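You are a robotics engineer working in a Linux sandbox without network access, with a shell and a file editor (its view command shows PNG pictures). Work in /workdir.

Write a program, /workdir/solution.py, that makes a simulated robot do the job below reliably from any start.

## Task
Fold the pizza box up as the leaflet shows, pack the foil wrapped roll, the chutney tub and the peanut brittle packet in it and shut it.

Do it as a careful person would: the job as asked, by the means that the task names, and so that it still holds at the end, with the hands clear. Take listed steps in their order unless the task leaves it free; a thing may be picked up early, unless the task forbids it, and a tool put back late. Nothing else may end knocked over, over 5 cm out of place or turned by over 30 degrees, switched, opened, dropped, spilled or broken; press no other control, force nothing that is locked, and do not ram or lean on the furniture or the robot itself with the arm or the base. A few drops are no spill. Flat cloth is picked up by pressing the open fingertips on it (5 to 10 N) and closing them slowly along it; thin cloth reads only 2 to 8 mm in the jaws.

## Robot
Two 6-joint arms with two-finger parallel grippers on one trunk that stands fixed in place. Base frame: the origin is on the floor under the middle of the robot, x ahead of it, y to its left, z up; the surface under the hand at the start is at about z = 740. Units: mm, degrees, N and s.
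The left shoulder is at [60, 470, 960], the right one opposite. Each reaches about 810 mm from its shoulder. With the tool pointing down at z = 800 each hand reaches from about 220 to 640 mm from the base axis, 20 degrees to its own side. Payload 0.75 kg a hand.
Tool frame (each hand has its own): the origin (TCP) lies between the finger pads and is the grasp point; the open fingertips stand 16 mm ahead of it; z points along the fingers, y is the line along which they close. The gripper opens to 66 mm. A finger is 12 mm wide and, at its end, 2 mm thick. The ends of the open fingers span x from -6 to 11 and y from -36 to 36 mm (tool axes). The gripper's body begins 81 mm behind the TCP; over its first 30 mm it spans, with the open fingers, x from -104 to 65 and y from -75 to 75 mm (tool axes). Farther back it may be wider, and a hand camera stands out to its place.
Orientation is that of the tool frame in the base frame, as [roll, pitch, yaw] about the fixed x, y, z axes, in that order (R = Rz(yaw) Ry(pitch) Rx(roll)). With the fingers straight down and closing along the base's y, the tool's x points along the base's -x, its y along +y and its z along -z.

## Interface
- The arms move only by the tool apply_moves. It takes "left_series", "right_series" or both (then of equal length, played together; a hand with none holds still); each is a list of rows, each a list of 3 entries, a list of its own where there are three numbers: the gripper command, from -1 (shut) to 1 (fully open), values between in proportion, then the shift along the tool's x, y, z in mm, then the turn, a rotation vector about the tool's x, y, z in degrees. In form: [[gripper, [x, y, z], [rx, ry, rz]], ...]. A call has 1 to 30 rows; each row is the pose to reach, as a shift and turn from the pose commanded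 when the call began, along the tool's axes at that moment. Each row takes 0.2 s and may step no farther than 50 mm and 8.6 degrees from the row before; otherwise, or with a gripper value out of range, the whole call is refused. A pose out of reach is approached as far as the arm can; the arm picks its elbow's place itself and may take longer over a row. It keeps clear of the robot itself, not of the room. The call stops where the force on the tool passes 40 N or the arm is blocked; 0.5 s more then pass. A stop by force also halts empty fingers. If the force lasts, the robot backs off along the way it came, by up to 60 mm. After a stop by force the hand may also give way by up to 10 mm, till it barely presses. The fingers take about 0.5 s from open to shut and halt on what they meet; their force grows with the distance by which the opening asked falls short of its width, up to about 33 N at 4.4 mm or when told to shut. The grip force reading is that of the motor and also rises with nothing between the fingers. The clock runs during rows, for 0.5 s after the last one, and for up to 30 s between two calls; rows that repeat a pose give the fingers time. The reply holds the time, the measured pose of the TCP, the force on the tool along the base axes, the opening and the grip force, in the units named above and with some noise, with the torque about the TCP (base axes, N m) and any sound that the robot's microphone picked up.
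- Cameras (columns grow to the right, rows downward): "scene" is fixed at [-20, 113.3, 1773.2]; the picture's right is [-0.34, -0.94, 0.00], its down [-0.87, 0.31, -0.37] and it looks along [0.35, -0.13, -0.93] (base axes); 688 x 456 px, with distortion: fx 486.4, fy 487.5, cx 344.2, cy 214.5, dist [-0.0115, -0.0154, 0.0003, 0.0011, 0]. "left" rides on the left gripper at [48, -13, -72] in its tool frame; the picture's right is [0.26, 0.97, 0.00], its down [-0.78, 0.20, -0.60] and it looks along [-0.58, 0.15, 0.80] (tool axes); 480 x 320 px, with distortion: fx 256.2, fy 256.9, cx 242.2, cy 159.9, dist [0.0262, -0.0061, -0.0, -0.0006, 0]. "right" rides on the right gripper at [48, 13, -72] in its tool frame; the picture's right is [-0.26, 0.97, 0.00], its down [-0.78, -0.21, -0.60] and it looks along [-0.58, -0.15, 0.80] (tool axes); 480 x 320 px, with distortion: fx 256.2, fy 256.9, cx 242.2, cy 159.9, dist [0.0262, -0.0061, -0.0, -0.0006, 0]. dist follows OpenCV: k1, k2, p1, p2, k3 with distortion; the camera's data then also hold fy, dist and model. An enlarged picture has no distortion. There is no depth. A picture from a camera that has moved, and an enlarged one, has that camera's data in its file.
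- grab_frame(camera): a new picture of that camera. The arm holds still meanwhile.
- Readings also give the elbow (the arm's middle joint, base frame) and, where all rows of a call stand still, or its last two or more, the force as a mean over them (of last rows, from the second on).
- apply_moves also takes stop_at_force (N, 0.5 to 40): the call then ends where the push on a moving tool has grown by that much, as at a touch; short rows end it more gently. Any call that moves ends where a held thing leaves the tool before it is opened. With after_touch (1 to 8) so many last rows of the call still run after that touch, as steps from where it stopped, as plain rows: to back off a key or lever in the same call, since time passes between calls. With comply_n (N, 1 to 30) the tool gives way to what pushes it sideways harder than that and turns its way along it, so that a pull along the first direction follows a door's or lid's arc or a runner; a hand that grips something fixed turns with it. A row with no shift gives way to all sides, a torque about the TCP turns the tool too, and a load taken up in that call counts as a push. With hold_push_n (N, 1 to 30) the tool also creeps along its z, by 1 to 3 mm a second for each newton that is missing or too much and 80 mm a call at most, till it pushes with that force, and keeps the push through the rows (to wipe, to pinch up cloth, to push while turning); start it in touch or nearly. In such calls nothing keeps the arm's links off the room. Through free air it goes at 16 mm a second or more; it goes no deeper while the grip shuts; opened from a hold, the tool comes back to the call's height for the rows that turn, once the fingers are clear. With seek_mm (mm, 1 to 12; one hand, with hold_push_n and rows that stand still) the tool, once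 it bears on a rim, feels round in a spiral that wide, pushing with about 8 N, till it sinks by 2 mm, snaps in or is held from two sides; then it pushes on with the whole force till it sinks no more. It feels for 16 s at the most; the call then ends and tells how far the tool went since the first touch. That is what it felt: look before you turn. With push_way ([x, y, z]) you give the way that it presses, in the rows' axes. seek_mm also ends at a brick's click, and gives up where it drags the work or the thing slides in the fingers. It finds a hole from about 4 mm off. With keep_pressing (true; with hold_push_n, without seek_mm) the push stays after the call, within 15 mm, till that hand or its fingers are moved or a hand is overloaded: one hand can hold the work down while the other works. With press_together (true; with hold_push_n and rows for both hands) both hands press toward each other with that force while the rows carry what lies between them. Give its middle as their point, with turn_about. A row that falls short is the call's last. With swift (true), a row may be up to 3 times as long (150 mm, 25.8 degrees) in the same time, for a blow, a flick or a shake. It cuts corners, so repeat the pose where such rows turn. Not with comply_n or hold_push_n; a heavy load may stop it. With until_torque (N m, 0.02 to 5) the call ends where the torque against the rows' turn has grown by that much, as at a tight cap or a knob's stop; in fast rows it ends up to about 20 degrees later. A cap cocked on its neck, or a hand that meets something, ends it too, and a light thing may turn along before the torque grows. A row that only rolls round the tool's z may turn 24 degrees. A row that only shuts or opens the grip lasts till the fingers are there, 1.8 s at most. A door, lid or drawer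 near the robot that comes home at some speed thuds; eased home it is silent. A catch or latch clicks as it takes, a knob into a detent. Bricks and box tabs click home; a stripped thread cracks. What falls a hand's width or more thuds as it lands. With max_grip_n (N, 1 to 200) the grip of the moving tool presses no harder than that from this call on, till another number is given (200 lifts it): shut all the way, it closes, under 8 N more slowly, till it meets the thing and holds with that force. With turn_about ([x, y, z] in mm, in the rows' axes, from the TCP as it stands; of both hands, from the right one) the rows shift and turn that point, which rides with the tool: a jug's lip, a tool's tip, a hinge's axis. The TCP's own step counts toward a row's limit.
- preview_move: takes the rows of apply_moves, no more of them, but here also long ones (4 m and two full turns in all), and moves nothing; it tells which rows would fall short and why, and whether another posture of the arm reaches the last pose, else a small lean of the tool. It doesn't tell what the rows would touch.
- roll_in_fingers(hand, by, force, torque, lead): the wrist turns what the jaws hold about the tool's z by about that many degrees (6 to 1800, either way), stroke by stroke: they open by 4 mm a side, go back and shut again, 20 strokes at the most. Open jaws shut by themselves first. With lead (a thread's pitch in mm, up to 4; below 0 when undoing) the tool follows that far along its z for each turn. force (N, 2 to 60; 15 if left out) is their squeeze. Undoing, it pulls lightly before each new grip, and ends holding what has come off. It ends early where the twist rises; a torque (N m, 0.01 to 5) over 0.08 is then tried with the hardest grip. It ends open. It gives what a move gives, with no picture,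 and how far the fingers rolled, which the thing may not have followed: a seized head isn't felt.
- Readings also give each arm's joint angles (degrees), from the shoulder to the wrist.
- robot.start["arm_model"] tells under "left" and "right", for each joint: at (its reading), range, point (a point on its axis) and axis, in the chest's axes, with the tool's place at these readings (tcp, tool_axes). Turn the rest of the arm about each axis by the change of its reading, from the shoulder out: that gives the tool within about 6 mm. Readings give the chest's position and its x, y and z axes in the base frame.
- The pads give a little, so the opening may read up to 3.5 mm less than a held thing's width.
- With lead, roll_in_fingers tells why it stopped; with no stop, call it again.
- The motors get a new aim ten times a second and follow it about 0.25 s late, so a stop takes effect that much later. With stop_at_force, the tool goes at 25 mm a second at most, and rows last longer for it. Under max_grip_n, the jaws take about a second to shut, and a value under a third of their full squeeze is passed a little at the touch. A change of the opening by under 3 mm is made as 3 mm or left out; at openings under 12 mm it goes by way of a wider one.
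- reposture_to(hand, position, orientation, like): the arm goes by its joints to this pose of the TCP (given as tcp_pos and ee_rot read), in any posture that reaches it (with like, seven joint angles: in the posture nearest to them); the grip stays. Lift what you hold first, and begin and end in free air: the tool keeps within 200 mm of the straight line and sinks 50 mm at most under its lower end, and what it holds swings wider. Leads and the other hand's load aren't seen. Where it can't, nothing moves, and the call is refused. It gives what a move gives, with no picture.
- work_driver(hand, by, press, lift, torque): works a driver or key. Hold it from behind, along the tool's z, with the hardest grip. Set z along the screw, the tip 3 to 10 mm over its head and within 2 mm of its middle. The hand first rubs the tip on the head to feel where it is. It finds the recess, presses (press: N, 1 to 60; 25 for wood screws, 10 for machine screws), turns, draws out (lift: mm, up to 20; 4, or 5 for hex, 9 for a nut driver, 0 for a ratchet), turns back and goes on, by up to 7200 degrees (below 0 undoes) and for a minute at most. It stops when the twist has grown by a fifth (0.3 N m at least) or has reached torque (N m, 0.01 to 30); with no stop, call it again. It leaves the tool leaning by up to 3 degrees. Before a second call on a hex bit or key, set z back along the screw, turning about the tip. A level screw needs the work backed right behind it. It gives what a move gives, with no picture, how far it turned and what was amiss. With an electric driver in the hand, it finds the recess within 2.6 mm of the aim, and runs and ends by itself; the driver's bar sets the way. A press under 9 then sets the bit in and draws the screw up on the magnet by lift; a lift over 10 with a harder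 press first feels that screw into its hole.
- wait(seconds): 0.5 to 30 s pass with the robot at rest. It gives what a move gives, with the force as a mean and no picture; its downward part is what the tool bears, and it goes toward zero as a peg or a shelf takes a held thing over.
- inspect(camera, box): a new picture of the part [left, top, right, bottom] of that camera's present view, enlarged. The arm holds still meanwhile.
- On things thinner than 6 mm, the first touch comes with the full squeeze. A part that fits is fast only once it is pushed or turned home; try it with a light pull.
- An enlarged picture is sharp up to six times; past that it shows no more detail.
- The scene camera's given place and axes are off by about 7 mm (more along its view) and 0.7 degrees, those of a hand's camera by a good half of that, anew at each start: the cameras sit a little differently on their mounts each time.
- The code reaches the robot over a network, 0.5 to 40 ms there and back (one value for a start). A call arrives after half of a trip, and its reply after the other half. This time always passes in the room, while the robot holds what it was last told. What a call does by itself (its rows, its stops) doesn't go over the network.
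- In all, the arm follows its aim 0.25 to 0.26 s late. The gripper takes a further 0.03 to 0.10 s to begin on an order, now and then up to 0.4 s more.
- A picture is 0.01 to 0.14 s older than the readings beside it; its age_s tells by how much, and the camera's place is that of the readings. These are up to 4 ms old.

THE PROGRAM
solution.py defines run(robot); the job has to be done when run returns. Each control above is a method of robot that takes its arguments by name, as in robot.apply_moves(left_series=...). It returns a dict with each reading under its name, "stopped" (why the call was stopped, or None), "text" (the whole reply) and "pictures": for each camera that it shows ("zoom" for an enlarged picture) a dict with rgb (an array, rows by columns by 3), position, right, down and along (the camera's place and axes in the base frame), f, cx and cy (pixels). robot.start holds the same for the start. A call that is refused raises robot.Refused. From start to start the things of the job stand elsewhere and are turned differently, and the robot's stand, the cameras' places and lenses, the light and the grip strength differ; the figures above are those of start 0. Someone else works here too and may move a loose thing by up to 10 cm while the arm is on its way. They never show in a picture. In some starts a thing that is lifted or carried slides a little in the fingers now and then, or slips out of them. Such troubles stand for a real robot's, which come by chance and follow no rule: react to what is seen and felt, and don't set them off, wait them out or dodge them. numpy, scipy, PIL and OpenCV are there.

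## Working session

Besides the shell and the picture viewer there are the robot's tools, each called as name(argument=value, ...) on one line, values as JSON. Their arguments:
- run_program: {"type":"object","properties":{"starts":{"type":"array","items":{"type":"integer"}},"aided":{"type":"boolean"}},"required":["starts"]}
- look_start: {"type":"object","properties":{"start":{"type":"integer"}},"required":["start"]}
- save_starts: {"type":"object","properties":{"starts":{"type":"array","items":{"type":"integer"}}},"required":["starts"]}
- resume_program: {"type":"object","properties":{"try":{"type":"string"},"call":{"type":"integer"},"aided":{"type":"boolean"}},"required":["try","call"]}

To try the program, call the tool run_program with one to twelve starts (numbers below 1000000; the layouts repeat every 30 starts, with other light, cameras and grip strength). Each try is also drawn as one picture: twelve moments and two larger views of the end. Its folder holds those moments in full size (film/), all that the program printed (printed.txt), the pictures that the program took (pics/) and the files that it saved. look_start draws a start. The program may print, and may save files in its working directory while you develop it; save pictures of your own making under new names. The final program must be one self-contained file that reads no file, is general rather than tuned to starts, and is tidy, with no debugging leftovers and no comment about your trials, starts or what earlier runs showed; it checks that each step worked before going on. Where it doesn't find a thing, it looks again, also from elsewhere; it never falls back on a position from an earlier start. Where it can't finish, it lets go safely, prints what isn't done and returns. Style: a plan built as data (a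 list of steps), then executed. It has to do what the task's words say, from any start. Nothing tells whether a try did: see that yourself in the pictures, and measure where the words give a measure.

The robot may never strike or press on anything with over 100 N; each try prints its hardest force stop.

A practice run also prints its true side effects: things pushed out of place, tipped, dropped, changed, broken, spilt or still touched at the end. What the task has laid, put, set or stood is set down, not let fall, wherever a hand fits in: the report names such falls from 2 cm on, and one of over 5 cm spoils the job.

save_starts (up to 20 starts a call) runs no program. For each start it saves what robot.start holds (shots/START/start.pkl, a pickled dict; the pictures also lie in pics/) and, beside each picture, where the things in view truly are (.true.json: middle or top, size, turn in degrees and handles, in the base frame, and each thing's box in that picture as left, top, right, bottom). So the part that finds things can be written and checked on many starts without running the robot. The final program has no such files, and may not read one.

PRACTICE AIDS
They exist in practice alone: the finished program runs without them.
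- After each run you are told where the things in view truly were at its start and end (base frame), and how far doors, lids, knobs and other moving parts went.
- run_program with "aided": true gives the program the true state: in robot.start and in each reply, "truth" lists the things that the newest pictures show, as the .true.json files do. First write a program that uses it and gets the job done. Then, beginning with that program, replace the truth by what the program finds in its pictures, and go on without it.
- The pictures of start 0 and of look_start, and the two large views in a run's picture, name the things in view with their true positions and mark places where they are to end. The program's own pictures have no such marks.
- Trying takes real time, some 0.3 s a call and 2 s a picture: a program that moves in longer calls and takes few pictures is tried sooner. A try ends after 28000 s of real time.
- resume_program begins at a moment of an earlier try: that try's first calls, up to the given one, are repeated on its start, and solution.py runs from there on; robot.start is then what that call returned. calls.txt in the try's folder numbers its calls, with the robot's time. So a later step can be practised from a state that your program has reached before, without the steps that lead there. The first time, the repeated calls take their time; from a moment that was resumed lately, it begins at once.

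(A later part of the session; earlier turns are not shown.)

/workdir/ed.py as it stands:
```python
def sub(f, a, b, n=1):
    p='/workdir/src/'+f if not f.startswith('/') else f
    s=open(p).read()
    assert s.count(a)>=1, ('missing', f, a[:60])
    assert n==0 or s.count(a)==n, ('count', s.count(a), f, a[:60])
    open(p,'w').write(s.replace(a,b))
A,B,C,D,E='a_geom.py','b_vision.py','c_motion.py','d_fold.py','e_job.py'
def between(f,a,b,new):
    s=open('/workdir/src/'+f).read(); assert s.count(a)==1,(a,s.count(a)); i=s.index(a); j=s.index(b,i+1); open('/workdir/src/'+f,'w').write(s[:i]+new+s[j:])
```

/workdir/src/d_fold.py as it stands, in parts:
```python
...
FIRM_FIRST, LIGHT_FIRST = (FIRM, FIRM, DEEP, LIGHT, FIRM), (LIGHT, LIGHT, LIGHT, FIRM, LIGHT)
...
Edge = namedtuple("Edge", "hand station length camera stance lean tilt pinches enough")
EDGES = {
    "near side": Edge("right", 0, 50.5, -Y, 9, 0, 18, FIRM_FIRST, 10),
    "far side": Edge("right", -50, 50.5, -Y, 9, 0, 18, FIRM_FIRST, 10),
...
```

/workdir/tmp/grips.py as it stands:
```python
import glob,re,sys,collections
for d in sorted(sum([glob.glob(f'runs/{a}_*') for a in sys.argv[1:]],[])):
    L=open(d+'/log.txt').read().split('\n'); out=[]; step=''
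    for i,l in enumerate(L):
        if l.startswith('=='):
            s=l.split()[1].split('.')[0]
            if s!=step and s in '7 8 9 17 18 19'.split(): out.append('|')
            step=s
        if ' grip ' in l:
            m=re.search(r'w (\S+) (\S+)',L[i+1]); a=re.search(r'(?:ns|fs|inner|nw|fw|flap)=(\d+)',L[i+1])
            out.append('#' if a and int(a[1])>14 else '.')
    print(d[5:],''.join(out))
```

run_program(starts=[74,75,78,61,90,92,93,96,97,98,99,100], aided=true)

```text
start 74: the program ran to its end; ended at 1976 s after 898 calls; force stops 0; side effects: none; picture: runs/111_start74/film.png
truly, at the start (base frame, mm): pizza box middle [409.0, -250.0, 741.0], turned -150.0 degrees; foil wrapped roll middle [494.0, 48.0, 752.0], turned -174.0 degrees; pizza box inside top [410.0, -251.0, 743.0], turned -150.0 degrees; chutney tub middle [293.0, -22.0, 752.0], turned 48.0 degrees; peanut brittle packet middle [476.0, 177.0, 749.0], turned -72.0 degrees; pizza box front wall middle [354.0, -152.0, 741.0], turned to -0.0 degrees (shut 90.0, open 0.0); pizza box wall top middle [340.0, -127.0, 741.0], turned to -0.0 degrees (shut 90.0, open 0.0); pizza box inner wall middle [325.0, -102.0, 741.0], turned to -0.0 degrees (shut 90.0, open 0.0); pizza box right front ear middle [261.0, -205.0, 741.0], turned to -0.0 degrees (shut 90.0, open 0.0); pizza box right side middle [316.0, -303.0, 741.0], turned to -0.0 degrees (shut 90.0, open 0.0); pizza box left front ear middle [447.0, -99.0, 741.0], turned to -0.0 degrees (shut 90.0, open 0.0); pizza box left side middle [503.0, -197.0, 741.0], turned to -0.0 degrees (shut 90.0, open 0.0); pizza box back wall middle [465.0, -347.0, 741.0], turned to -0.0 degrees (shut 90.0, open 0.0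); pizza box right back ear middle [372.0, -400.0, 741.0], turned to 0.0 degrees (shut 90.0, open 0.0); pizza box left back ear middle [558.0, -294.0, 741.0], turned to 0.0 degrees (shut 90.0, open 0.0); leaflet middle [712.0, -281.0, 873.0], turned -74.0 degrees
truly, at the end (base frame, mm): pizza box wall top middle [383.0, 124.0, 792.0], turned to 92.4 degrees (shut 90.0, open 0.0); pizza box right front ear middle [331.0, 125.0, 767.0], turned to 89.6 degrees (shut 90.0, open 0.0)
truly, parts that move: pizza box front wall turns from 90 (shut) to 0 (open) degrees: -0 at the start, -0.2 to 90.7 on the way, 89.5 at the end; pizza box wall top turns from 90 (shut) to 0 (open) degrees: -0 at the start, -0 to 93.1 on the way, 92.4 at the end; pizza box inner wall turns from 90 (shut) to 0 (open) degrees: -0 at the start, -0 to 142.3 on the way, 88.1 at the end; pizza box right front ear turns from 90 (shut) to 0 (open) degrees: -0 at the start, -10.3 to 145 on the way, 89.6 at the end; pizza box right side turns from 90 (shut) to 0 (open) degrees: -0 at the start, -0 to 139.6 on the way, 89.5 at the end; pizza box left front ear turns from 90 (shut) to 0 (open) degrees: -0 at the start, -15.6 to 141.8 on the way, 89.6 at the end; pizza box left side turns from 90 (shut) to 0 (open) degrees: -0 at the start, -0 to 142 on the way, 89.5 at the end; pizza box back wall turns from 90 (shut) to 0 (open) degrees: -0 at the start, -1.1 to 90.5 on the way, 88.7 at the end

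start 75: the program ran to its end; ended at 1944 s after 926 calls; force stops 0; side effects: none; picture: runs/111_start75/film.png
truly, at the start (base frame, mm): pizza box middle [327.0, -214.0, 741.0], turned 176.0 degrees; foil wrapped roll middle [442.0, 170.0, 752.0], turned -71.0 degrees; pizza box inside top [326.0, -216.0, 743.0], turned 176.0 degrees; chutney tub middle [386.0, 30.0, 752.0], turned -7.0 degrees; peanut brittle packet middle [248.0, 192.0, 749.0], turned -26.0 degrees; pizza box left side middle [433.0, -221.0, 741.0], turned to -0.0 degrees (shut 90.0, open 0.0); pizza box inner wall middle [337.0, -45.0, 741.0], turned to -0.0 degrees (shut 90.0, open 0.0); pizza box back wall middle [319.0, -326.0, 741.0], turned to -0.0 degrees (shut 90.0, open 0.0); pizza box front wall middle [334.0, -102.0, 741.0], turned to -0.0 degrees (shut 90.0, open 0.0); pizza box left back ear middle [426.0, -333.0, 741.0], turned to 0.0 degrees (shut 90.0, open 0.0); pizza box right side middle [220.0, -207.0, 741.0], turned to -0.0 degrees (shut 90.0, open 0.0); pizza box left front ear middle [441.0, -109.0, 741.0], turned to -0.0 degrees (shut 90.0, open 0.0); pizza box wall top middle [336.0, -73.0, 741.0], turned to -0.0 degrees (shut 90.0, open 0.0); leaflet middle [626.0, -267.0, 873.0], turned -99.0 degrees; pizza box right back ear middle [213.0, -319.0, 741.0], turned to 0.0 degrees (shut 90.0, open 0.0); pizza box right front ear middle [227.0, -95.0, 741.0], turned to -0.0 degrees (shut 90.0, open 0.0)
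truly, at the end (base frame, mm): pizza box middle [372.0, 44.0, 741.0], turned 178.0 degrees; pizza box wall top middle [374.0, 127.0, 792.0], turned to 91.6 degrees (shut 90.0, open 0.0); pizza box front wall middle [374.0, 131.0, 767.0], turned to 89.5 degrees (shut 90.0, open 0.0); pizza box inner wall middle [374.0, 124.0, 767.0], turned to 88.8 degrees (shut 90.0, open 0.0)
truly, parts that move: pizza box left side turns from 90 (shut) to 0 (open) degrees: -0 at the start, -0 to 140.7 on the way, 89.4 at the end; pizza box inner wall turns from 90 (shut) to 0 (open) degrees: -0 at the start, -0 to 139.1 on the way, 88.8 at the end; pizza box back wall turns from 90 (shut) to 0 (open) degrees: -0 at the start, -1.1 to 90.5 on the way, 87.8 at the end; pizza box front wall turns from 90 (shut) to 0 (open) degrees: -0 at the start, -0.2 to 90.6 on the way, 89.5 at the end; pizza box left back ear turns from 90 (shut) to 0 (open) degrees: 0 at the start, -12.6 to 145.9 on the way, 89.4 at the end; pizza box right side turns from 90 (shut) to 0 (open) degrees: -0 at the start, -0 to 140.9 on the way, 89.4 at the end; pizza box left front ear turns from 90 (shut) to 0 (open) degrees: -0 at the start, -12.6 to 145.7 on the way, 89.6 at the end; pizza box wall top turns from 90 (shut) to 0 (open) degrees: -0 at the start, -0.4 to 94.2 on the way, 91.6 at the end

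start 78: the program ran to its end; ended at 2101 s after 1007 calls; force stops 0; side effects: none; picture: runs/111_start78/film.png
truly, at the start (base frame, mm): pizza box middle [249.0, -238.0, 741.0], turned 170.0 degrees; foil wrapped roll middle [535.0, 38.0, 752.0], turned 145.0 degrees; pizza box inside top [249.0, -240.0, 743.0], turned 170.0 degrees; chutney tub middle [449.0, -65.0, 752.0], turned -12.0 degrees; peanut brittle packet middle [262.0, 76.0, 749.0], turned -91.0 degrees; pizza box left side middle [354.0, -257.0, 741.0], turned to -0.0 degrees (shut 90.0, open 0.0); pizza box left back ear middle [335.0, -367.0, 741.0], turned to 0.0 degrees (shut 90.0, open 0.0); pizza box left front ear middle [374.0, -146.0, 741.0], turned to -0.0 degrees (shut 90.0, open 0.0); pizza box back wall middle [229.0, -349.0, 741.0], turned to -0.0 degrees (shut 90.0, open 0.0); pizza box left lid wing middle [305.0, -474.0, 741.0], turned to 0.0 degrees (shut 90.0, open 0.0); pizza box front wall middle [269.0, -128.0, 741.0], turned to -0.0 degrees (shut 90.0, open 0.0); leaflet middle [661.0, -312.0, 873.0], turned -73.0 degrees; pizza box inner wall middle [279.0, -71.0, 741.0], turned to -0.0 degrees (shut 90.0, open 0.0); pizza box wall top middle [274.0, -99.0, 741.0], turned to -0.0 degrees (shut 90.0, open 0.0); pizza box lid middle [211.0, -454.0, 741.0], turned to 0.0 degrees (shut 90.0, open 0.0); pizza box lid flap middle [193.0, -555.0, 741.0], turned to 0.0 degrees (shut 90.0, open 0.0)
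truly, at the end (base frame, mm): pizza box wall top middle [367.0, 132.0, 792.0], turned to 93.4 degrees (shut 90.0, open 0.0); pizza box front wall middle [367.0, 135.0, 767.0], turned to 89.5 degrees (shut 90.0, open 0.0)
truly, parts that move: pizza box left side turns from 90 (shut) to 0 (open) degrees: -0 at the start, -0 to 139.8 on the way, 89.7 at the end; pizza box left back ear turns from 90 (shut) to 0 (open) degrees: 0 at the start, -10.8 to 146.2 on the way, 89.5 at the end; pizza box left front ear turns from 90 (shut) to 0 (open) degrees: -0 at the start, -10.8 to 144.4 on the way, 89.6 at the end; pizza box back wall turns from 90 (shut) to 0 (open) degrees: -0 at the start, -1 to 90.5 on the way, 88.2 at the end; pizza box left lid wing turns from 90 (shut) to 0 (open) degrees: 0 at the start, 0 to 154.2 on the way, 90.4 at the end; pizza box front wall turns from 90 (shut) to 0 (open) degrees: -0 at the start, -0.2 to 90.6 on the way, 89.5 at the end; pizza box inner wall turns from 90 (shut) to 0 (open) degrees: -0 at the start, -0 to 139.9 on the way, 87.1 at the end; pizza box wall top turns from 90 (shut) to 0 (open) degrees: -0 at the start, -0.5 to 93.4 on the way, 93.4 at the end

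start 61: the program ran to its end; ended at 1922 s after 928 calls; force stops 0; side effects: none; picture: runs/111_start61/film.png
truly, at the start (base frame, mm): pizza box middle [364.0, -181.0, 741.0], turned 177.0 degrees; foil wrapped roll middle [472.0, 162.0, 752.0], turned -88.0 degrees; pizza box inside top [364.0, -183.0, 743.0], turned 177.0 degrees; chutney tub middle [500.0, 32.0, 752.0], turned -2.0 degrees; peanut brittle packet middle [233.0, 72.0, 749.0], turned -178.0 degrees; pizza box back wall middle [358.0, -294.0, 741.0], turned to -0.0 degrees (shut 90.0, open 0.0); pizza box right side middle [257.0, -176.0, 741.0], turned to -0.0 degrees (shut 90.0, open 0.0); pizza box left side middle [471.0, -187.0, 741.0], turned to -0.0 degrees (shut 90.0, open 0.0); pizza box right back ear middle [252.0, -288.0, 741.0], turned to 0.0 degrees (shut 90.0, open 0.0); pizza box front wall middle [369.0, -69.0, 741.0], turned to -0.0 degrees (shut 90.0, open 0.0); pizza box left back ear middle [465.0, -298.0, 741.0], turned to 0.0 degrees (shut 90.0, open 0.0); pizza box wall top middle [371.0, -40.0, 741.0], turned to -0.0 degrees (shut 90.0, open 0.0); pizza box right front ear middle [262.0, -64.0, 741.0], turned to -0.0 degrees (shut 90.0, open 0.0); pizza box left front ear middle [476.0, -74.0, 741.0], turned to -0.0 degrees (shut 90.0, open 0.0); pizza box inner wall middle [372.0, -12.0, 741.0], turned to -0.0 degrees (shut 90.0, open 0.0); pizza box lid middle [353.0, -401.0, 741.0], turned to 0.0 degrees (shut 90.0, open 0.0)
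truly, at the end (base frame, mm): pizza box middle [372.0, 42.0, 741.0], turned 180.0 degrees; pizza box wall top middle [372.0, 126.0, 792.0], turned to 93.1 degrees (shut 90.0, open 0.0); pizza box front wall middle [372.0, 129.0, 767.0], turned to 89.5 degrees (shut 90.0, open 0.0)
truly, parts that move: pizza box back wall turns from 90 (shut) to 0 (open) degrees: -0 at the start, -1.1 to 90.5 on the way, 89.9 at the end; pizza box right side turns from 90 (shut) to 0 (open) degrees: -0 at the start, -0 to 138.3 on the way, 89.6 at the end; pizza box left side turns from 90 (shut) to 0 (open) degrees: -0 at the start, -0 to 139.5 on the way, 89.6 at the end; pizza box right back ear turns from 90 (shut) to 0 (open) degrees: 0 at the start, -7.5 to 147.2 on the way, 89.6 at the end; pizza box front wall turns from 90 (shut) to 0 (open) degrees: -0 at the start, -0.2 to 90.6 on the way, 89.5 at the end; pizza box left back ear turns from 90 (shut) to 0 (open) degrees: 0 at the start, -10.1 to 146.5 on the way, 89.6 at the end; pizza box wall top turns from 90 (shut) to 0 (open) degrees: -0 at the start, -0.5 to 94.5 on the way, 93.1 at the end; pizza box right front ear turns from 90 (shut) to 0 (open) degrees: -0 at the start, -7.5 to 143.5 on the way, 89.6 at the end

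start 90: the program ran to its end; ended at 1774 s after 819 calls; force stops 1, the hardest at 40 N; side effects: none; picture: runs/111_start90/film.png
truly, at the start (base frame, mm): pizza box middle [356.0, -111.0, 741.0], turned -177.0 degrees; foil wrapped roll middle [491.0, 125.0, 752.0], turned 137.0 degrees; pizza box inside top [356.0, -113.0, 743.0], turned -177.0 degrees; chutney tub middle [352.0, 148.0, 752.0], turned 148.0 degrees; peanut brittle packet middle [301.0, 288.0, 749.0], turned 51.0 degrees; pizza box right side middle [249.0, -116.0, 741.0], turned to -0.0 degrees (shut 90.0, open 0.0); pizza box back wall middle [362.0, -223.0, 741.0], turned to -0.0 degrees (shut 90.0, open 0.0); pizza box right back ear middle [255.0, -228.0, 741.0], turned to 0.0 degrees (shut 90.0, open 0.0); pizza box left side middle [463.0, -105.0, 741.0], turned to -0.0 degrees (shut 90.0, open 0.0); pizza box front wall middle [350.0, 1.0, 741.0], turned to -0.0 degrees (shut 90.0, open 0.0); pizza box inner wall middle [347.0, 58.0, 741.0], turned to -0.0 degrees (shut 90.0, open 0.0); pizza box right front ear middle [243.0, -4.0, 741.0], turned to -0.0 degrees (shut 90.0, open 0.0); pizza box wall top middle [349.0, 30.0, 741.0], turned to -0.0 degrees (shut 90.0, open 0.0); pizza box left back ear middle [469.0, -217.0, 741.0], turned to 0.0 degrees (shut 90.0, open 0.0); pizza box left front ear middle [457.0, 7.0, 741.0], turned to -0.0 degrees (shut 90.0, open 0.0); pizza box lid middle [367.0, -330.0, 741.0], turned to 0.0 degrees (shut 90.0, open 0.0)
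truly, at the end (base frame, mm): pizza box middle [376.0, 46.0, 741.0], turned -180.0 degrees; pizza box wall top middle [376.0, 130.0, 792.0], turned to 92.6 degrees (shut 90.0, open 0.0); pizza box front wall middle [376.0, 133.0, 767.0], turned to 89.5 degrees (shut 90.0, open 0.0)
truly, parts that move: pizza box right side turns from 90 (shut) to 0 (open) degrees: -0 at the start, -0 to 138.3 on the way, 89.6 at the end; pizza box back wall turns from 90 (shut) to 0 (open) degrees: -0 at the start, -1.1 to 90.5 on the way, 87.5 at the end; pizza box right back ear turns from 90 (shut) to 0 (open) degrees: 0 at the start, -7.6 to 146.2 on the way, 89.8 at the end; pizza box left side turns from 90 (shut) to 0 (open) degrees: -0 at the start, -0 to 139 on the way, 89.6 at the end; pizza box front wall turns from 90 (shut) to 0 (open) degrees: -0 at the start, -0.2 to 90.6 on the way, 89.5 at the end; pizza box inner wall turns from 90 (shut) to 0 (open) degrees: -0 at the start, -0 to 140.5 on the way, 87.9 at the end; pizza box right front ear turns from 90 (shut) to 0 (open) degrees: -0 at the start, -7.6 to 146.2 on the way, 89.6 at the end; pizza box wall top turns from 90 (shut) to 0 (open) degrees: -0 at the start, -0.5 to 92.6 on the way, 92.6 at the end

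start 92: the program ran to its end; ended at 1881 s after 890 calls; force stops 1, the hardest at 40 N; side effects: none; picture: runs/111_start92/film.png
truly, at the start (base frame, mm): pizza box middle [301.0, -276.0, 741.0], turned 173.0 degrees; foil wrapped roll middle [419.0, 8.0, 752.0], turned -118.0 degrees; pizza box inside top [301.0, -278.0, 743.0], turned 173.0 degrees; chutney tub middle [257.0, 2.0, 752.0], turned -86.0 degrees; peanut brittle packet middle [300.0, 86.0, 749.0], turned 60.0 degrees; pizza box left back ear middle [395.0, -400.0, 741.0], turned to 0.0 degrees (shut 90.0, open 0.0); pizza box left side middle [408.0, -289.0, 741.0], turned to -0.0 degrees (shut 90.0, open 0.0); pizza box back wall middle [288.0, -388.0, 741.0], turned to -0.0 degrees (shut 90.0, open 0.0); pizza box left lid wing middle [372.0, -509.0, 741.0], turned to 0.0 degrees (shut 90.0, open 0.0); pizza box lid middle [276.0, -494.0, 741.0], turned to 0.0 degrees (shut 90.0, open 0.0); pizza box left front ear middle [420.0, -177.0, 741.0], turned to -0.0 degrees (shut 90.0, open 0.0); leaflet middle [686.0, -363.0, 873.0], turned -97.0 degrees; pizza box right back ear middle [182.0, -375.0, 741.0], turned to 0.0 degrees (shut 90.0, open 0.0); pizza box front wall middle [314.0, -165.0, 741.0], turned to -0.0 degrees (shut 90.0, open 0.0); pizza box inner wall middle [321.0, -108.0, 741.0], turned to -0.0 degrees (shut 90.0, open 0.0); pizza box right side middle [195.0, -264.0, 741.0], turned to -0.0 degrees (shut 90.0, open 0.0)
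truly, at the end (base frame, mm): pizza box middle [379.0, 41.0, 741.0], turned 179.0 degrees; pizza box wall top middle [380.0, 125.0, 792.0], turned to 93.1 degrees (shut 90.0, open 0.0); pizza box front wall middle [380.0, 128.0, 767.0], turned to 89.5 degrees (shut 90.0, open 0.0)
truly, parts that move: pizza box left back ear turns from 90 (shut) to 0 (open) degrees: 0 at the start, -15.5 to 145.4 on the way, 89.5 at the end; pizza box left side turns from 90 (shut) to 0 (open) degrees: -0 at the start, -0 to 142 on the way, 89.6 at the end; pizza box back wall turns from 90 (shut) to 0 (open) degrees: -0 at the start, -1.2 to 90.5 on the way, 88.2 at the end; pizza box left lid wing turns from 90 (shut) to 0 (open) degrees: 0 at the start, 0 to 152.7 on the way, 89.3 at the end; pizza box lid turns from 90 (shut) to 0 (open) degrees: 0 at the start, -0.5 to 92.9 on the way, 92.9 at the end; pizza box left front ear turns from 90 (shut) to 0 (open) degrees: -0 at the start, -15.6 to 145.9 on the way, 89.6 at the end; pizza box right back ear turns from 90 (shut) to 0 (open) degrees: 0 at the start, -8.8 to 150.2 on the way, 89.5 at the end; pizza box front wall turns from 90 (shut) to 0 (open) degrees: -0 at the start, -0.3 to 90.6 on the way, 89.5 at the end

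start 93: the program ran to its end; ended at 1688 s after 766 calls; force stops 0; side effects: none; picture: runs/111_start93/film.png
truly, at the start (base frame, mm): pizza box middle [326.0, -250.0, 741.0], turned -177.0 degrees; foil wrapped roll middle [435.0, -7.0, 752.0], turned 173.0 degrees; pizza box inside top [326.0, -251.0, 743.0], turned -177.0 degrees; chutney tub middle [355.0, 229.0, 752.0], turned 129.0 degrees; peanut brittle packet middle [533.0, 137.0, 749.0], turned 122.0 degrees; pizza box front wall middle [321.0, -137.0, 741.0], turned to -0.0 degrees (shut 90.0, open 0.0); pizza box wall top middle [319.0, -109.0, 741.0], turned to -0.0 degrees (shut 90.0, open 0.0); pizza box inner wall middle [318.0, -80.0, 741.0], turned to -0.0 degrees (shut 90.0, open 0.0); pizza box left front ear middle [427.0, -132.0, 741.0], turned to -0.0 degrees (shut 90.0, open 0.0); pizza box right front ear middle [214.0, -143.0, 741.0], turned to -0.0 degrees (shut 90.0, open 0.0); pizza box left side middle [433.0, -244.0, 741.0], turned to -0.0 degrees (shut 90.0, open 0.0); pizza box right side middle [219.0, -255.0, 741.0], turned to -0.0 degrees (shut 90.0, open 0.0); pizza box back wall middle [332.0, -362.0, 741.0], turned to -0.0 degrees (shut 90.0, open 0.0); pizza box left back ear middle [439.0, -356.0, 741.0], turned to 0.0 degrees (shut 90.0, open 0.0); pizza box right back ear middle [225.0, -367.0, 741.0], turned to 0.0 degrees (shut 90.0, open 0.0); pizza box lid middle [337.0, -469.0, 741.0], turned to 0.0 degrees (shut 90.0, open 0.0)
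truly, at the end (base frame, mm): pizza box middle [373.0, 47.0, 741.0], turned -180.0 degrees; pizza box wall top middle [373.0, 130.0, 792.0], turned to 92.6 degrees (shut 90.0, open 0.0); pizza box right front ear middle [321.0, 130.0, 767.0], turned to 89.6 degrees (shut 90.0, open 0.0); pizza box front wall middle [373.0, 134.0, 767.0], turned to 89.5 degrees (shut 90.0, open 0.0)
truly, parts that move: pizza box front wall turns from 90 (shut) to 0 (open) degrees: -0 at the start, -0.2 to 90.6 on the way, 89.5 at the end; pizza box wall top turns from 90 (shut) to 0 (open) degrees: -0 at the start, -0.5 to 93.9 on the way, 92.6 at the end; pizza box inner wall turns from 90 (shut) to 0 (open) degrees: -0 at the start, -0 to 141.8 on the way, 87.9 at the end; pizza box left front ear turns from 90 (shut) to 0 (open) degrees: -0 at the start, -14.7 to 146.2 on the way, 89.6 at the end; pizza box right front ear turns from 90 (shut) to 0 (open) degrees: -0 at the start, -5.5 to 147.1 on the way, 89.6 at the end; pizza box left side turns from 90 (shut) to 0 (open) degrees: -0 at the start, -0 to 141.7 on the way, 89.6 at the end; pizza box right side turns from 90 (shut) to 0 (open) degrees: -0 at the start, -0 to 137.3 on the way, 89.6 at the end; pizza box back wall turns from 90 (shut) to 0 (open) degrees: -0 at the start, -1.1 to 90.5 on the way, 89.3 at the end

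start 96: the program ran to its end; ended at 1979 s after 948 calls; force stops 0; side effects: none; picture: runs/111_start96/film.png
truly, at the start (base frame, mm): pizza box middle [445.0, -153.0, 741.0], turned 171.0 degrees; foil wrapped roll middle [532.0, 95.0, 752.0], turned 56.0 degrees; pizza box inside top [445.0, -154.0, 743.0], turned 171.0 degrees; chutney tub middle [352.0, 74.0, 752.0], turned -47.0 degrees; peanut brittle packet middle [390.0, 207.0, 749.0], turned -50.0 degrees; pizza box right side middle [339.0, -137.0, 741.0], turned to -0.0 degrees (shut 90.0, open 0.0); pizza box right front ear middle [356.0, -25.0, 741.0], turned to -0.0 degrees (shut 90.0, open 0.0); pizza box front wall middle [462.0, -42.0, 741.0], turned to -0.0 degrees (shut 90.0, open 0.0); pizza box right back ear middle [322.0, -247.0, 741.0], turned to 0.0 degrees (shut 90.0, open 0.0); pizza box wall top middle [466.0, -13.0, 741.0], turned to -0.0 degrees (shut 90.0, open 0.0); pizza box inner wall middle [471.0, 15.0, 741.0], turned to -0.0 degrees (shut 90.0, open 0.0); pizza box back wall middle [428.0, -264.0, 741.0], turned to -0.0 degrees (shut 90.0, open 0.0); pizza box left side middle [551.0, -169.0, 741.0], turned to -0.0 degrees (shut 90.0, open 0.0); pizza box left front ear middle [568.0, -58.0, 741.0], turned to -0.0 degrees (shut 90.0, open 0.0); pizza box right lid wing middle [316.0, -358.0, 741.0], turned to 0.0 degrees (shut 90.0, open 0.0); pizza box left back ear middle [534.0, -279.0, 741.0], turned to 0.0 degrees (shut 90.0, open 0.0)
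truly, at the end (base frame, mm): pizza box middle [371.0, 44.0, 741.0], turned 180.0 degrees; pizza box wall top middle [372.0, 128.0, 792.0], turned to 91.7 degrees (shut 90.0, open 0.0); pizza box right front ear middle [320.0, 128.0, 767.0], turned to 89.6 degrees (shut 90.0, open 0.0); pizza box front wall middle [372.0, 131.0, 767.0], turned to 89.5 degrees (shut 90.0, open 0.0)
truly, parts that move: pizza box right side turns from 90 (shut) to 0 (open) degrees: -0 at the start, -0 to 140.6 on the way, 89.5 at the end; pizza box right front ear turns from 90 (shut) to 0 (open) degrees: -0 at the start, -12.4 to 144.3 on the way, 89.6 at the end; pizza box front wall turns from 90 (shut) to 0 (open) degrees: -0 at the start, -0.2 to 90.7 on the way, 89.5 at the end; pizza box right back ear turns from 90 (shut) to 0 (open) degrees: 0 at the start, -12.3 to 146.6 on the way, 89.4 at the end; pizza box wall top turns from 90 (shut) to 0 (open) degrees: -0 at the start, -0.6 to 91.9 on the way, 91.7 at the end; pizza box inner wall turns from 90 (shut) to 0 (open) degrees: -0 at the start, -0 to 139.5 on the way, 88.8 at the end; pizza box back wall turns from 90 (shut) to 0 (open) degrees: -0 at the start, -1.2 to 90.5 on the way, 87.9 at the end; pizza box left side turns from 90 (shut) to 0 (open) degrees: -0 at the start, -0 to 141.1 on the way, 89.5 at the end

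start 97: the program ran to its end; ended at 1932 s after 896 calls; force stops 1, the hardest at 40 N; side effects: none; picture: runs/111_start97/film.png
truly, at the start (base frame, mm): pizza box middle [381.0, -192.0, 741.0], turned 150.0 degrees; foil wrapped roll middle [437.0, 108.0, 752.0], turned 105.0 degrees; pizza box inside top [380.0, -193.0, 743.0], turned 150.0 degrees; chutney tub middle [355.0, 216.0, 752.0], turned 121.0 degrees; peanut brittle packet middle [298.0, 75.0, 749.0], turned 148.0 degrees; pizza box right side middle [288.0, -137.0, 741.0], turned to -0.0 degrees (shut 90.0, open 0.0); pizza box right back ear middle [232.0, -234.0, 741.0], turned to 0.0 degrees (shut 90.0, open 0.0); pizza box right front ear middle [345.0, -40.0, 741.0], turned to -0.0 degrees (shut 90.0, open 0.0); pizza box back wall middle [324.0, -288.0, 741.0], turned to -0.0 degrees (shut 90.0, open 0.0); pizza box front wall middle [437.0, -95.0, 741.0], turned to -0.0 degrees (shut 90.0, open 0.0); pizza box wall top middle [452.0, -70.0, 741.0], turned to -0.0 degrees (shut 90.0, open 0.0); pizza box inner wall middle [466.0, -45.0, 741.0], turned to -0.0 degrees (shut 90.0, open 0.0); pizza box right lid wing middle [185.0, -335.0, 741.0], turned to 0.0 degrees (shut 90.0, open 0.0); pizza box left side middle [473.0, -246.0, 741.0], turned to -0.0 degrees (shut 90.0, open 0.0); pizza box lid middle [270.0, -381.0, 741.0], turned to 0.0 degrees (shut 90.0, open 0.0); pizza box left back ear middle [416.0, -342.0, 741.0], turned to 0.0 degrees (shut 90.0, open 0.0)
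truly, at the end (base frame, mm): pizza box wall top middle [369.0, 131.0, 792.0], turned to 91.0 degrees (shut 90.0, open 0.0); pizza box right front ear middle [316.0, 131.0, 767.0], turned to 89.6 degrees (shut 90.0, open 0.0); pizza box front wall middle [369.0, 134.0, 767.0], turned to 89.5 degrees (shut 90.0, open 0.0)
truly, parts that move: pizza box right side turns from 90 (shut) to 0 (open) degrees: -0 at the start, -0 to 140.6 on the way, 89.4 at the end; pizza box right back ear turns from 90 (shut) to 0 (open) degrees: 0 at the start, -12.3 to 147 on the way, 89.6 at the end; pizza box right front ear turns from 90 (shut) to 0 (open) degrees: -0 at the start, -12.4 to 142 on the way, 89.6 at the end; pizza box back wall turns from 90 (shut) to 0 (open) degrees: -0 at the start, -1.6 to 90.5 on the way, 90 at the end; pizza box front wall turns from 90 (shut) to 0 (open) degrees: -0 at the start, -0.2 to 90.6 on the way, 89.5 at the end; pizza box wall top turns from 90 (shut) to 0 (open) degrees: -0 at the start, -0.7 to 93.9 on the way, 91 at the end; pizza box inner wall turns from 90 (shut) to 0 (open) degrees: -0 at the start, -0 to 141.6 on the way, 89.4 at the end; pizza box right lid wing turns from 90 (shut) to 0 (open) degrees: 0 at the start, 0 to 155.8 on the way, 89.7 at the end

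start 98: the program ran to its end; ended at 1753 s after 820 calls; force stops 0; side effects: none; picture: runs/111_start98/film.png
truly, at the start (base frame, mm): pizza box middle [357.0, -74.0, 741.0], turned -172.0 degrees; foil wrapped roll middle [578.0, 120.0, 752.0], turned 4.0 degrees; pizza box inside top [358.0, -76.0, 743.0], turned -172.0 degrees; chutney tub middle [468.0, 161.0, 752.0], turned -41.0 degrees; peanut brittle packet middle [299.0, 203.0, 749.0], turned -84.0 degrees; pizza box back wall middle [373.0, -186.0, 741.0], turned to -0.0 degrees (shut 90.0, open 0.0); pizza box inner wall middle [333.0, 93.0, 741.0], turned to -0.0 degrees (shut 90.0, open 0.0); pizza box right side middle [251.0, -90.0, 741.0], turned to -0.0 degrees (shut 90.0, open 0.0); pizza box right back ear middle [267.0, -200.0, 741.0], turned to 0.0 degrees (shut 90.0, open 0.0); pizza box wall top middle [337.0, 65.0, 741.0], turned to -0.0 degrees (shut 90.0, open 0.0); pizza box left front ear middle [447.0, 52.0, 741.0], turned to -0.0 degrees (shut 90.0, open 0.0); pizza box front wall middle [341.0, 37.0, 741.0], turned to -0.0 degrees (shut 90.0, open 0.0); pizza box left side middle [463.0, -59.0, 741.0], turned to -0.0 degrees (shut 90.0, open 0.0); pizza box left back ear middle [479.0, -170.0, 741.0], turned to 0.0 degrees (shut 90.0, open 0.0); pizza box right front ear middle [235.0, 22.0, 741.0], turned to -0.0 degrees (shut 90.0, open 0.0); pizza box lid middle [389.0, -291.0, 741.0], turned to 0.0 degrees (shut 90.0, open 0.0)
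truly, at the end (base frame, mm): pizza box middle [374.0, 47.0, 741.0], turned -180.0 degrees; pizza box wall top middle [373.0, 131.0, 792.0], turned to 93.1 degrees (shut 90.0, open 0.0); pizza box right front ear middle [321.0, 130.0, 767.0], turned to 89.6 degrees (shut 90.0, open 0.0); pizza box front wall middle [373.0, 134.0, 767.0], turned to 89.5 degrees (shut 90.0, open 0.0)
truly, parts that move: pizza box back wall turns from 90 (shut) to 0 (open) degrees: -0 at the start, -1.1 to 90.5 on the way, 88 at the end; pizza box inner wall turns from 90 (shut) to 0 (open) degrees: -0 at the start, -0 to 136.6 on the way, 87.4 at the end; pizza box right side turns from 90 (shut) to 0 (open) degrees: -0 at the start, -0 to 143 on the way, 89.6 at the end; pizza box right back ear turns from 90 (shut) to 0 (open) degrees: 0 at the start, -18.7 to 145.3 on the way, 89.5 at the end; pizza box wall top turns from 90 (shut) to 0 (open) degrees: -0 at the start, -0.7 to 94.7 on the way, 93.1 at the end; pizza box left front ear turns from 90 (shut) to 0 (open) degrees: -0 at the start, -10.8 to 145 on the way, 89.6 at the end; pizza box front wall turns from 90 (shut) to 0 (open) degrees: -0 at the start, -0.2 to 90.6 on the way, 89.5 at the end; pizza box left side turns from 90 (shut) to 0 (open) degrees: -0 at the start, -0 to 139.8 on the way, 89.6 at the end

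start 99: the program ran to its end; ended at 1816 s after 848 calls; force stops 0; side effects: none; picture: runs/111_start99/film.png
truly, at the start (base frame, mm): pizza box middle [277.0, -153.0, 741.0], turned -171.0 degrees; foil wrapped roll middle [505.0, 10.0, 752.0], turned -13.0 degrees; pizza box inside top [277.0, -155.0, 743.0], turned -171.0 degrees; chutney tub middle [289.0, 113.0, 752.0], turned 10.0 degrees; peanut brittle packet middle [394.0, 191.0, 749.0], turned -137.0 degrees; pizza box left side middle [383.0, -137.0, 741.0], turned to -0.0 degrees (shut 90.0, open 0.0); pizza box back wall middle [294.0, -264.0, 741.0], turned to -0.0 degrees (shut 90.0, open 0.0); pizza box left back ear middle [400.0, -248.0, 741.0], turned to 0.0 degrees (shut 90.0, open 0.0); pizza box front wall middle [260.0, -42.0, 741.0], turned to -0.0 degrees (shut 90.0, open 0.0); pizza box left front ear middle [366.0, -26.0, 741.0], turned to -0.0 degrees (shut 90.0, open 0.0); pizza box inner wall middle [251.0, 14.0, 741.0], turned to -0.0 degrees (shut 90.0, open 0.0); pizza box right side middle [171.0, -170.0, 741.0], turned to 0.0 degrees (shut 90.0, open 0.0); pizza box wall top middle [256.0, -14.0, 741.0], turned to -0.0 degrees (shut 90.0, open 0.0); pizza box right back ear middle [188.0, -280.0, 741.0], turned to 0.0 degrees (shut 90.0, open 0.0); pizza box lid middle [310.0, -370.0, 741.0], turned to 0.0 degrees (shut 90.0, open 0.0); pizza box left lid wing middle [406.0, -359.0, 741.0], turned to 0.0 degrees (shut 90.0, open 0.0)
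truly, at the end (base frame, mm): pizza box middle [374.0, 43.0, 741.0], turned 179.0 degrees; pizza box wall top middle [375.0, 126.0, 792.0], turned to 92.5 degrees (shut 90.0, open 0.0); pizza box right front ear middle [323.0, 127.0, 767.0], turned to 89.6 degrees (shut 90.0, open 0.0); pizza box front wall middle [375.0, 130.0, 767.0], turned to 89.5 degrees (shut 90.0, open 0.0)
truly, parts that move: pizza box left side turns from 90 (shut) to 0 (open) degrees: -0 at the start, -0 to 141.5 on the way, 89.5 at the end; pizza box back wall turns from 90 (shut) to 0 (open) degrees: -0 at the start, -1.1 to 90.5 on the way, 89 at the end; pizza box left back ear turns from 90 (shut) to 0 (open) degrees: 0 at the start, -14.3 to 146.4 on the way, 89.5 at the end; pizza box front wall turns from 90 (shut) to 0 (open) degrees: -0 at the start, -0.2 to 90.6 on the way, 89.5 at the end; pizza box left front ear turns from 90 (shut) to 0 (open) degrees: -0 at the start, -14.4 to 142.8 on the way, 89.6 at the end; pizza box inner wall turns from 90 (shut) to 0 (open) degrees: -0 at the start, -0 to 143.3 on the way, 87.9 at the end; pizza box right side turns from 90 (shut) to 0 (open) degrees: 0 at the start, 0 to 140.6 on the way, 89.5 at the end; pizza box wall top turns from 90 (shut) to 0 (open) degrees: -0 at the start, -0.5 to 93.1 on the way, 92.5 at the end

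start 100: the program ran to its end; ended at 1834 s after 874 calls; force stops 0; side effects: none; picture: runs/111_start100/film.png
truly, at the start (base frame, mm): pizza box middle [451.0, -312.0, 741.0], turned 175.0 degrees; foil wrapped roll middle [543.0, 10.0, 752.0], turned -71.0 degrees; pizza box inside top [451.0, -314.0, 743.0], turned 175.0 degrees; chutney tub middle [329.0, -65.0, 752.0], turned 83.0 degrees; peanut brittle packet middle [321.0, 198.0, 749.0], turned -89.0 degrees; pizza box back wall middle [442.0, -424.0, 741.0], turned to -0.0 degrees (shut 90.0, open 0.0); pizza box inner wall middle [465.0, -143.0, 741.0], turned to -0.0 degrees (shut 90.0, open 0.0); pizza box right side middle [344.0, -303.0, 741.0], turned to -0.0 degrees (shut 90.0, open 0.0); pizza box left side middle [558.0, -321.0, 741.0], turned to -0.0 degrees (shut 90.0, open 0.0); pizza box right front ear middle [354.0, -191.0, 741.0], turned to -0.0 degrees (shut 90.0, open 0.0); pizza box right back ear middle [335.0, -415.0, 741.0], turned to 0.0 degrees (shut 90.0, open 0.0); pizza box front wall middle [460.0, -200.0, 741.0], turned to -0.0 degrees (shut 90.0, open 0.0); pizza box wall top middle [463.0, -172.0, 741.0], turned to -0.0 degrees (shut 90.0, open 0.0); pizza box left back ear middle [548.0, -433.0, 741.0], turned to 0.0 degrees (shut 90.0, open 0.0); pizza box left front ear middle [567.0, -209.0, 741.0], turned to -0.0 degrees (shut 90.0, open 0.0); pizza box lid middle [433.0, -531.0, 741.0], turned to 0.0 degrees (shut 90.0, open 0.0)
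truly, at the end (base frame, mm): pizza box middle [368.0, 47.0, 741.0], turned -180.0 degrees; pizza box wall top middle [367.0, 130.0, 793.0], turned to 90.3 degrees (shut 90.0, open 0.0); pizza box right front ear middle [315.0, 130.0, 767.0], turned to 89.6 degrees (shut 90.0, open 0.0); pizza box front wall middle [367.0, 134.0, 767.0], turned to 89.5 degrees (shut 90.0, open 0.0)
truly, parts that move: pizza box back wall turns from 90 (shut) to 0 (open) degrees: -0 at the start, -1.1 to 90.5 on the way, 88.3 at the end; pizza box inner wall turns from 90 (shut) to 0 (open) degrees: -0 at the start, -0 to 137.8 on the way, 90.2 at the end; pizza box right side turns from 90 (shut) to 0 (open) degrees: -0 at the start, -0 to 141.9 on the way, 89.3 at the end; pizza box left side turns from 90 (shut) to 0 (open) degrees: -0 at the start, -0 to 139 on the way, 89.3 at the end; pizza box right front ear turns from 90 (shut) to 0 (open) degrees: -0 at the start, -15.6 to 143.9 on the way, 89.6 at the end; pizza box right back ear turns from 90 (shut) to 0 (open) degrees: 0 at the start, -15.5 to 146.4 on the way, 89.8 at the end; pizza box front wall turns from 90 (shut) to 0 (open) degrees: -0 at the start, -0.2 to 90.6 on the way, 89.5 at the end; pizza box wall top turns from 90 (shut) to 0 (open) degrees: -0 at the start, -0.5 to 92.8 on the way, 90.3 at the end
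```

```bash
cd /workdir && cp -r src bak/src111; python3 tmp/grips.py 111; for d in runs/111_*; do echo "$d: $(grep -E '^== [0-9]+\.[2-9]' $d/log.txt | awk '{print $2}' | tr '\n' ' ') $(grep -cE 'CLEAR' $d/log.txt) $(tail -2 $d/log.txt | head -1)"; grep -E "TROUBLE|STOP" $d/log.txt | grep -v "left the tool" | cut -c1-140; done
```

```text
111_start100 |##|...##|##|##|###|##
111_start61 |##|#..#|##|##|.##|##
111_start74 |##|...##|##|##|.#|##
111_start75 |##|...##|##|.##|.##|##
111_start78 |##|......##|##|##|..#.#|##
111_start90 |##|....#|##|##|##|##
111_start92 |##|....#|##|##|##|##
111_start93 |##|##|##|##|##|##
111_start96 |##|....#|#.#|##|##|.#
111_start97 |##|...##|##|##|#.#|##
111_start98 |##|##|#.#|##|.##|##
111_start99 |##|..##|##|##|.##|##
runs/111_start100:  0 DONE call 874
runs/111_start61: 2.2  0 DONE call 928
runs/111_start74: 5.2  0 DONE call 898
TROUBLE 152 the box does not slide into place
runs/111_start75: 3.2  0 DONE call 926
runs/111_start78: 8.2  0 DONE call 1007
runs/111_start90: 10.2  0 DONE call 819
STOP 298 stopped in row 30 (right hand): the force on the tool passed its limit at 40 N (the readings are from after th
TROUBLE 298 stopped in row 30 (right hand): the force on the tool passed its limit at 40 N (the readings are from after the stop)
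runs/111_start92: 5.2  0 DONE call 890
STOP 85 stopped in row 9 (right hand): the force on the tool passed its limit at 40 N (the readings are from after the
TROUBLE 85 stopped in row 9 (right hand): the force on the tool passed its limit at 40 N (the readings are from after the stop)
runs/111_start93:  0 DONE call 766
runs/111_start96: 2.2  0 DONE call 948
runs/111_start97: 4.2 5.2  0 DONE call 896
TROUBLE 53 the fingers missed the peanut brittle packet
STOP 78 stopped in row 18 (right hand): the force on the tool passed its limit at 40 N (the readings are from after th
TROUBLE 78 stopped in row 18 (right hand): the force on the tool passed its limit at 40 N (the readings are from after the stop)
runs/111_start98:  0 DONE call 820
runs/111_start99:  0 DONE call 848
```

```bash
cd /workdir && python3 - <<'E'
from ed import *
sub(D,'"near side": Edge("right", 0, 50.5, -Y, 9, 0, 18, FIRM_FIRST, 10)','"near side": Edge("right", 0, 50.5, -Y, 9, 0, 18, LIGHT_FIRST, 10)')
E
sed -n '/== 10.1/,/== 11.1/p' runs/111_start90/log.txt | cut -c1-170; sed -n '/== 5.1/,/== 6.1/p' runs/111_start92/log.txt | cut -c1-150 | head -12;  sed -n '/== 4.1/,/== 5.2/p' runs/111_start97/log.txt | cut -c1-150 | head -24; cat tmp/calls.py
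```

```text
== 10.1 turn the back ears in (call 293, 562s)
297 pin r 30,-1,3 -36,-2,3 e -3,-1,-3 w 66.0 0.0 | 377,-74,741 -6 t0 fs=81 ffe=-1 fbe=-1 
STOP 298 stopped in row 30 (right hand): the force on the tool passed its limit at 40 N (the readings are from after th
TROUBLE 298 stopped in row 30 (right hand): the force on the tool passed its limit at 40 N (the readings are from after the stop)
302 look 99 374,-70,-4 e-8,-2,-0
== 10.2 turn the back ears in (call 302, 589s)
306 pin l 29,45,5 -32,45,5 e -2,0,-1 w 60.7 0.0 | 382,-69,741 -4 t0 
307 look 99 374,-70,-4 e-8,-1,-0 fs=81/81
312 swap r 49,-96,13 105,-96,12 e -1,-1,-1 w 55.2 0.0 | fs=71 fbe=82 
314 pinch r 58,-56,13 86,-56,13 e -1,-3,-1 w 28.3 0.8 | fs=83 fbe=144 
319 swap r -106,-96,12 -51,-97,12 e 0,-1,-1 w 54.7 0.0 | ns=72 fs=81 nbe=79 fbe=84 
321 pinch r -85,-54,13 -59,-54,12 e 0,-1,-1 w 26.3 0.8 | ns=85 nbe=146 
331 look 100/99 99/91 100/99 95/88 95/80 95/88 98/99 97/91 98/99 374,-70,-4 e-9,-1,-0 nbe=85 fbe=85
== 11.1 turn the front ears in (call 331, 667s)
== 5.1 slide the blank into place (call 81, 134s)
84 pin r 39,0,5 -27,0,5 e -1,0,-1 w 65.8 0.0 | 302,-275,741 -7 t0 
STOP 85 stopped in row 9 (right hand): the force on the tool passed its limit at 40 N (the readings are from after the
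TROUBLE 85 stopped in row 9 (right hand): the force on the tool passed its limit at 40 N (the readings are from after the stop)
88 look 100 306,-267,-7 e-3,2,0
== 5.2 slide the blank into place (call 88, 153s)
92 pin r 31,-3,5 -35,-3,5 e -2,-3,-1 w 65.8 0.0 | 309,-268,741 -7 t0 
94 dragged r 84,191,5 18,184,6 e 4,-9,0 w 66.0 0.0 | 382,-95,741 -5 t0 
95 dragged r 81,196,5 16,189,6 e 7,-9,-1 w 66.0 0.0 | 380,-91,741 -5 t0 
96 dragged r 81,197,6 16,190,5 e 10,-9,-1 w 66.0 0.0 | 380,-90,741 -5 t0 
101 look 100 374,-87,-5 e-5,1,0
== 6.1 check the arms at the working place (call 101, 184s)
== 4.1 put the peanut brittle packet out of the way (call 46, 79s)
50 spot p 303,73 d-4,0,2 true 298,75,749
52 lowered l -209,153,5 -209,216,5 e -1,0,-1 w 63.0 0.1 | 
53 took l -210,186,4 -210,186,4 e -2,0,-2 w 0.0 15.8 | 
TROUBLE 53 the fingers missed the peanut brittle packet
57 look 99 382,-192,-31 e1,0,-1
== 4.2 put the peanut brittle packet out of the way (call 57, 105s)
61 spot p 359,109 d-1,-2,0 true 354,111,749
64 lowered l -166,275,7 -178,213,7 e 2,-1,1 w 63.0 0.1 | 
65 took l -169,264,6 -176,225,6 e 1,0,0 w 39.8 5.4 | 
68 down l -300,315,6 -280,280,6 e 2,0,1 w 39.8 5.1 | 
== 5.1 slide the blank into place (call 73, 128s)
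77 pin r 32,-3,4 -34,-3,4 e -1,-3,-2 w 66.1 0.0 | 
STOP 78 stopped in row 18 (right hand): the force on the tool passed its limit at 40 N (the readings are from after th
TROUBLE 78 stopped in row 18 (right hand): the force on the tool passed its limit at 40 N (the readings are from after the stop)
82 look 99 388,-188,-29 e1,-1,-1
== 5.2 slide the blank into place (call 82, 154s)
import sys; sys.path.insert(0,'/workdir')
from lib import *
calls=pickle.load(open(glob.glob(f'runs/{sys.argv[1]}/calls.pkl')[0],'rb')); h=sys.argv[2]
for n in range(int(sys.argv[3]),int(sys.argv[4])+1):
    name,kw,r=calls[n-1]
    if h+'_tcp_pos' in r: print(n,name[:5],len(kw.get(h+'_series',[])),r[h+'_tcp_pos'],r[h+'_ee_rot'],'F',r[h+'_contact_force'],'w',r[h+'_grip_width'],r[h+'_grip_force'],(r.get('stopped') or '')[:30])
```

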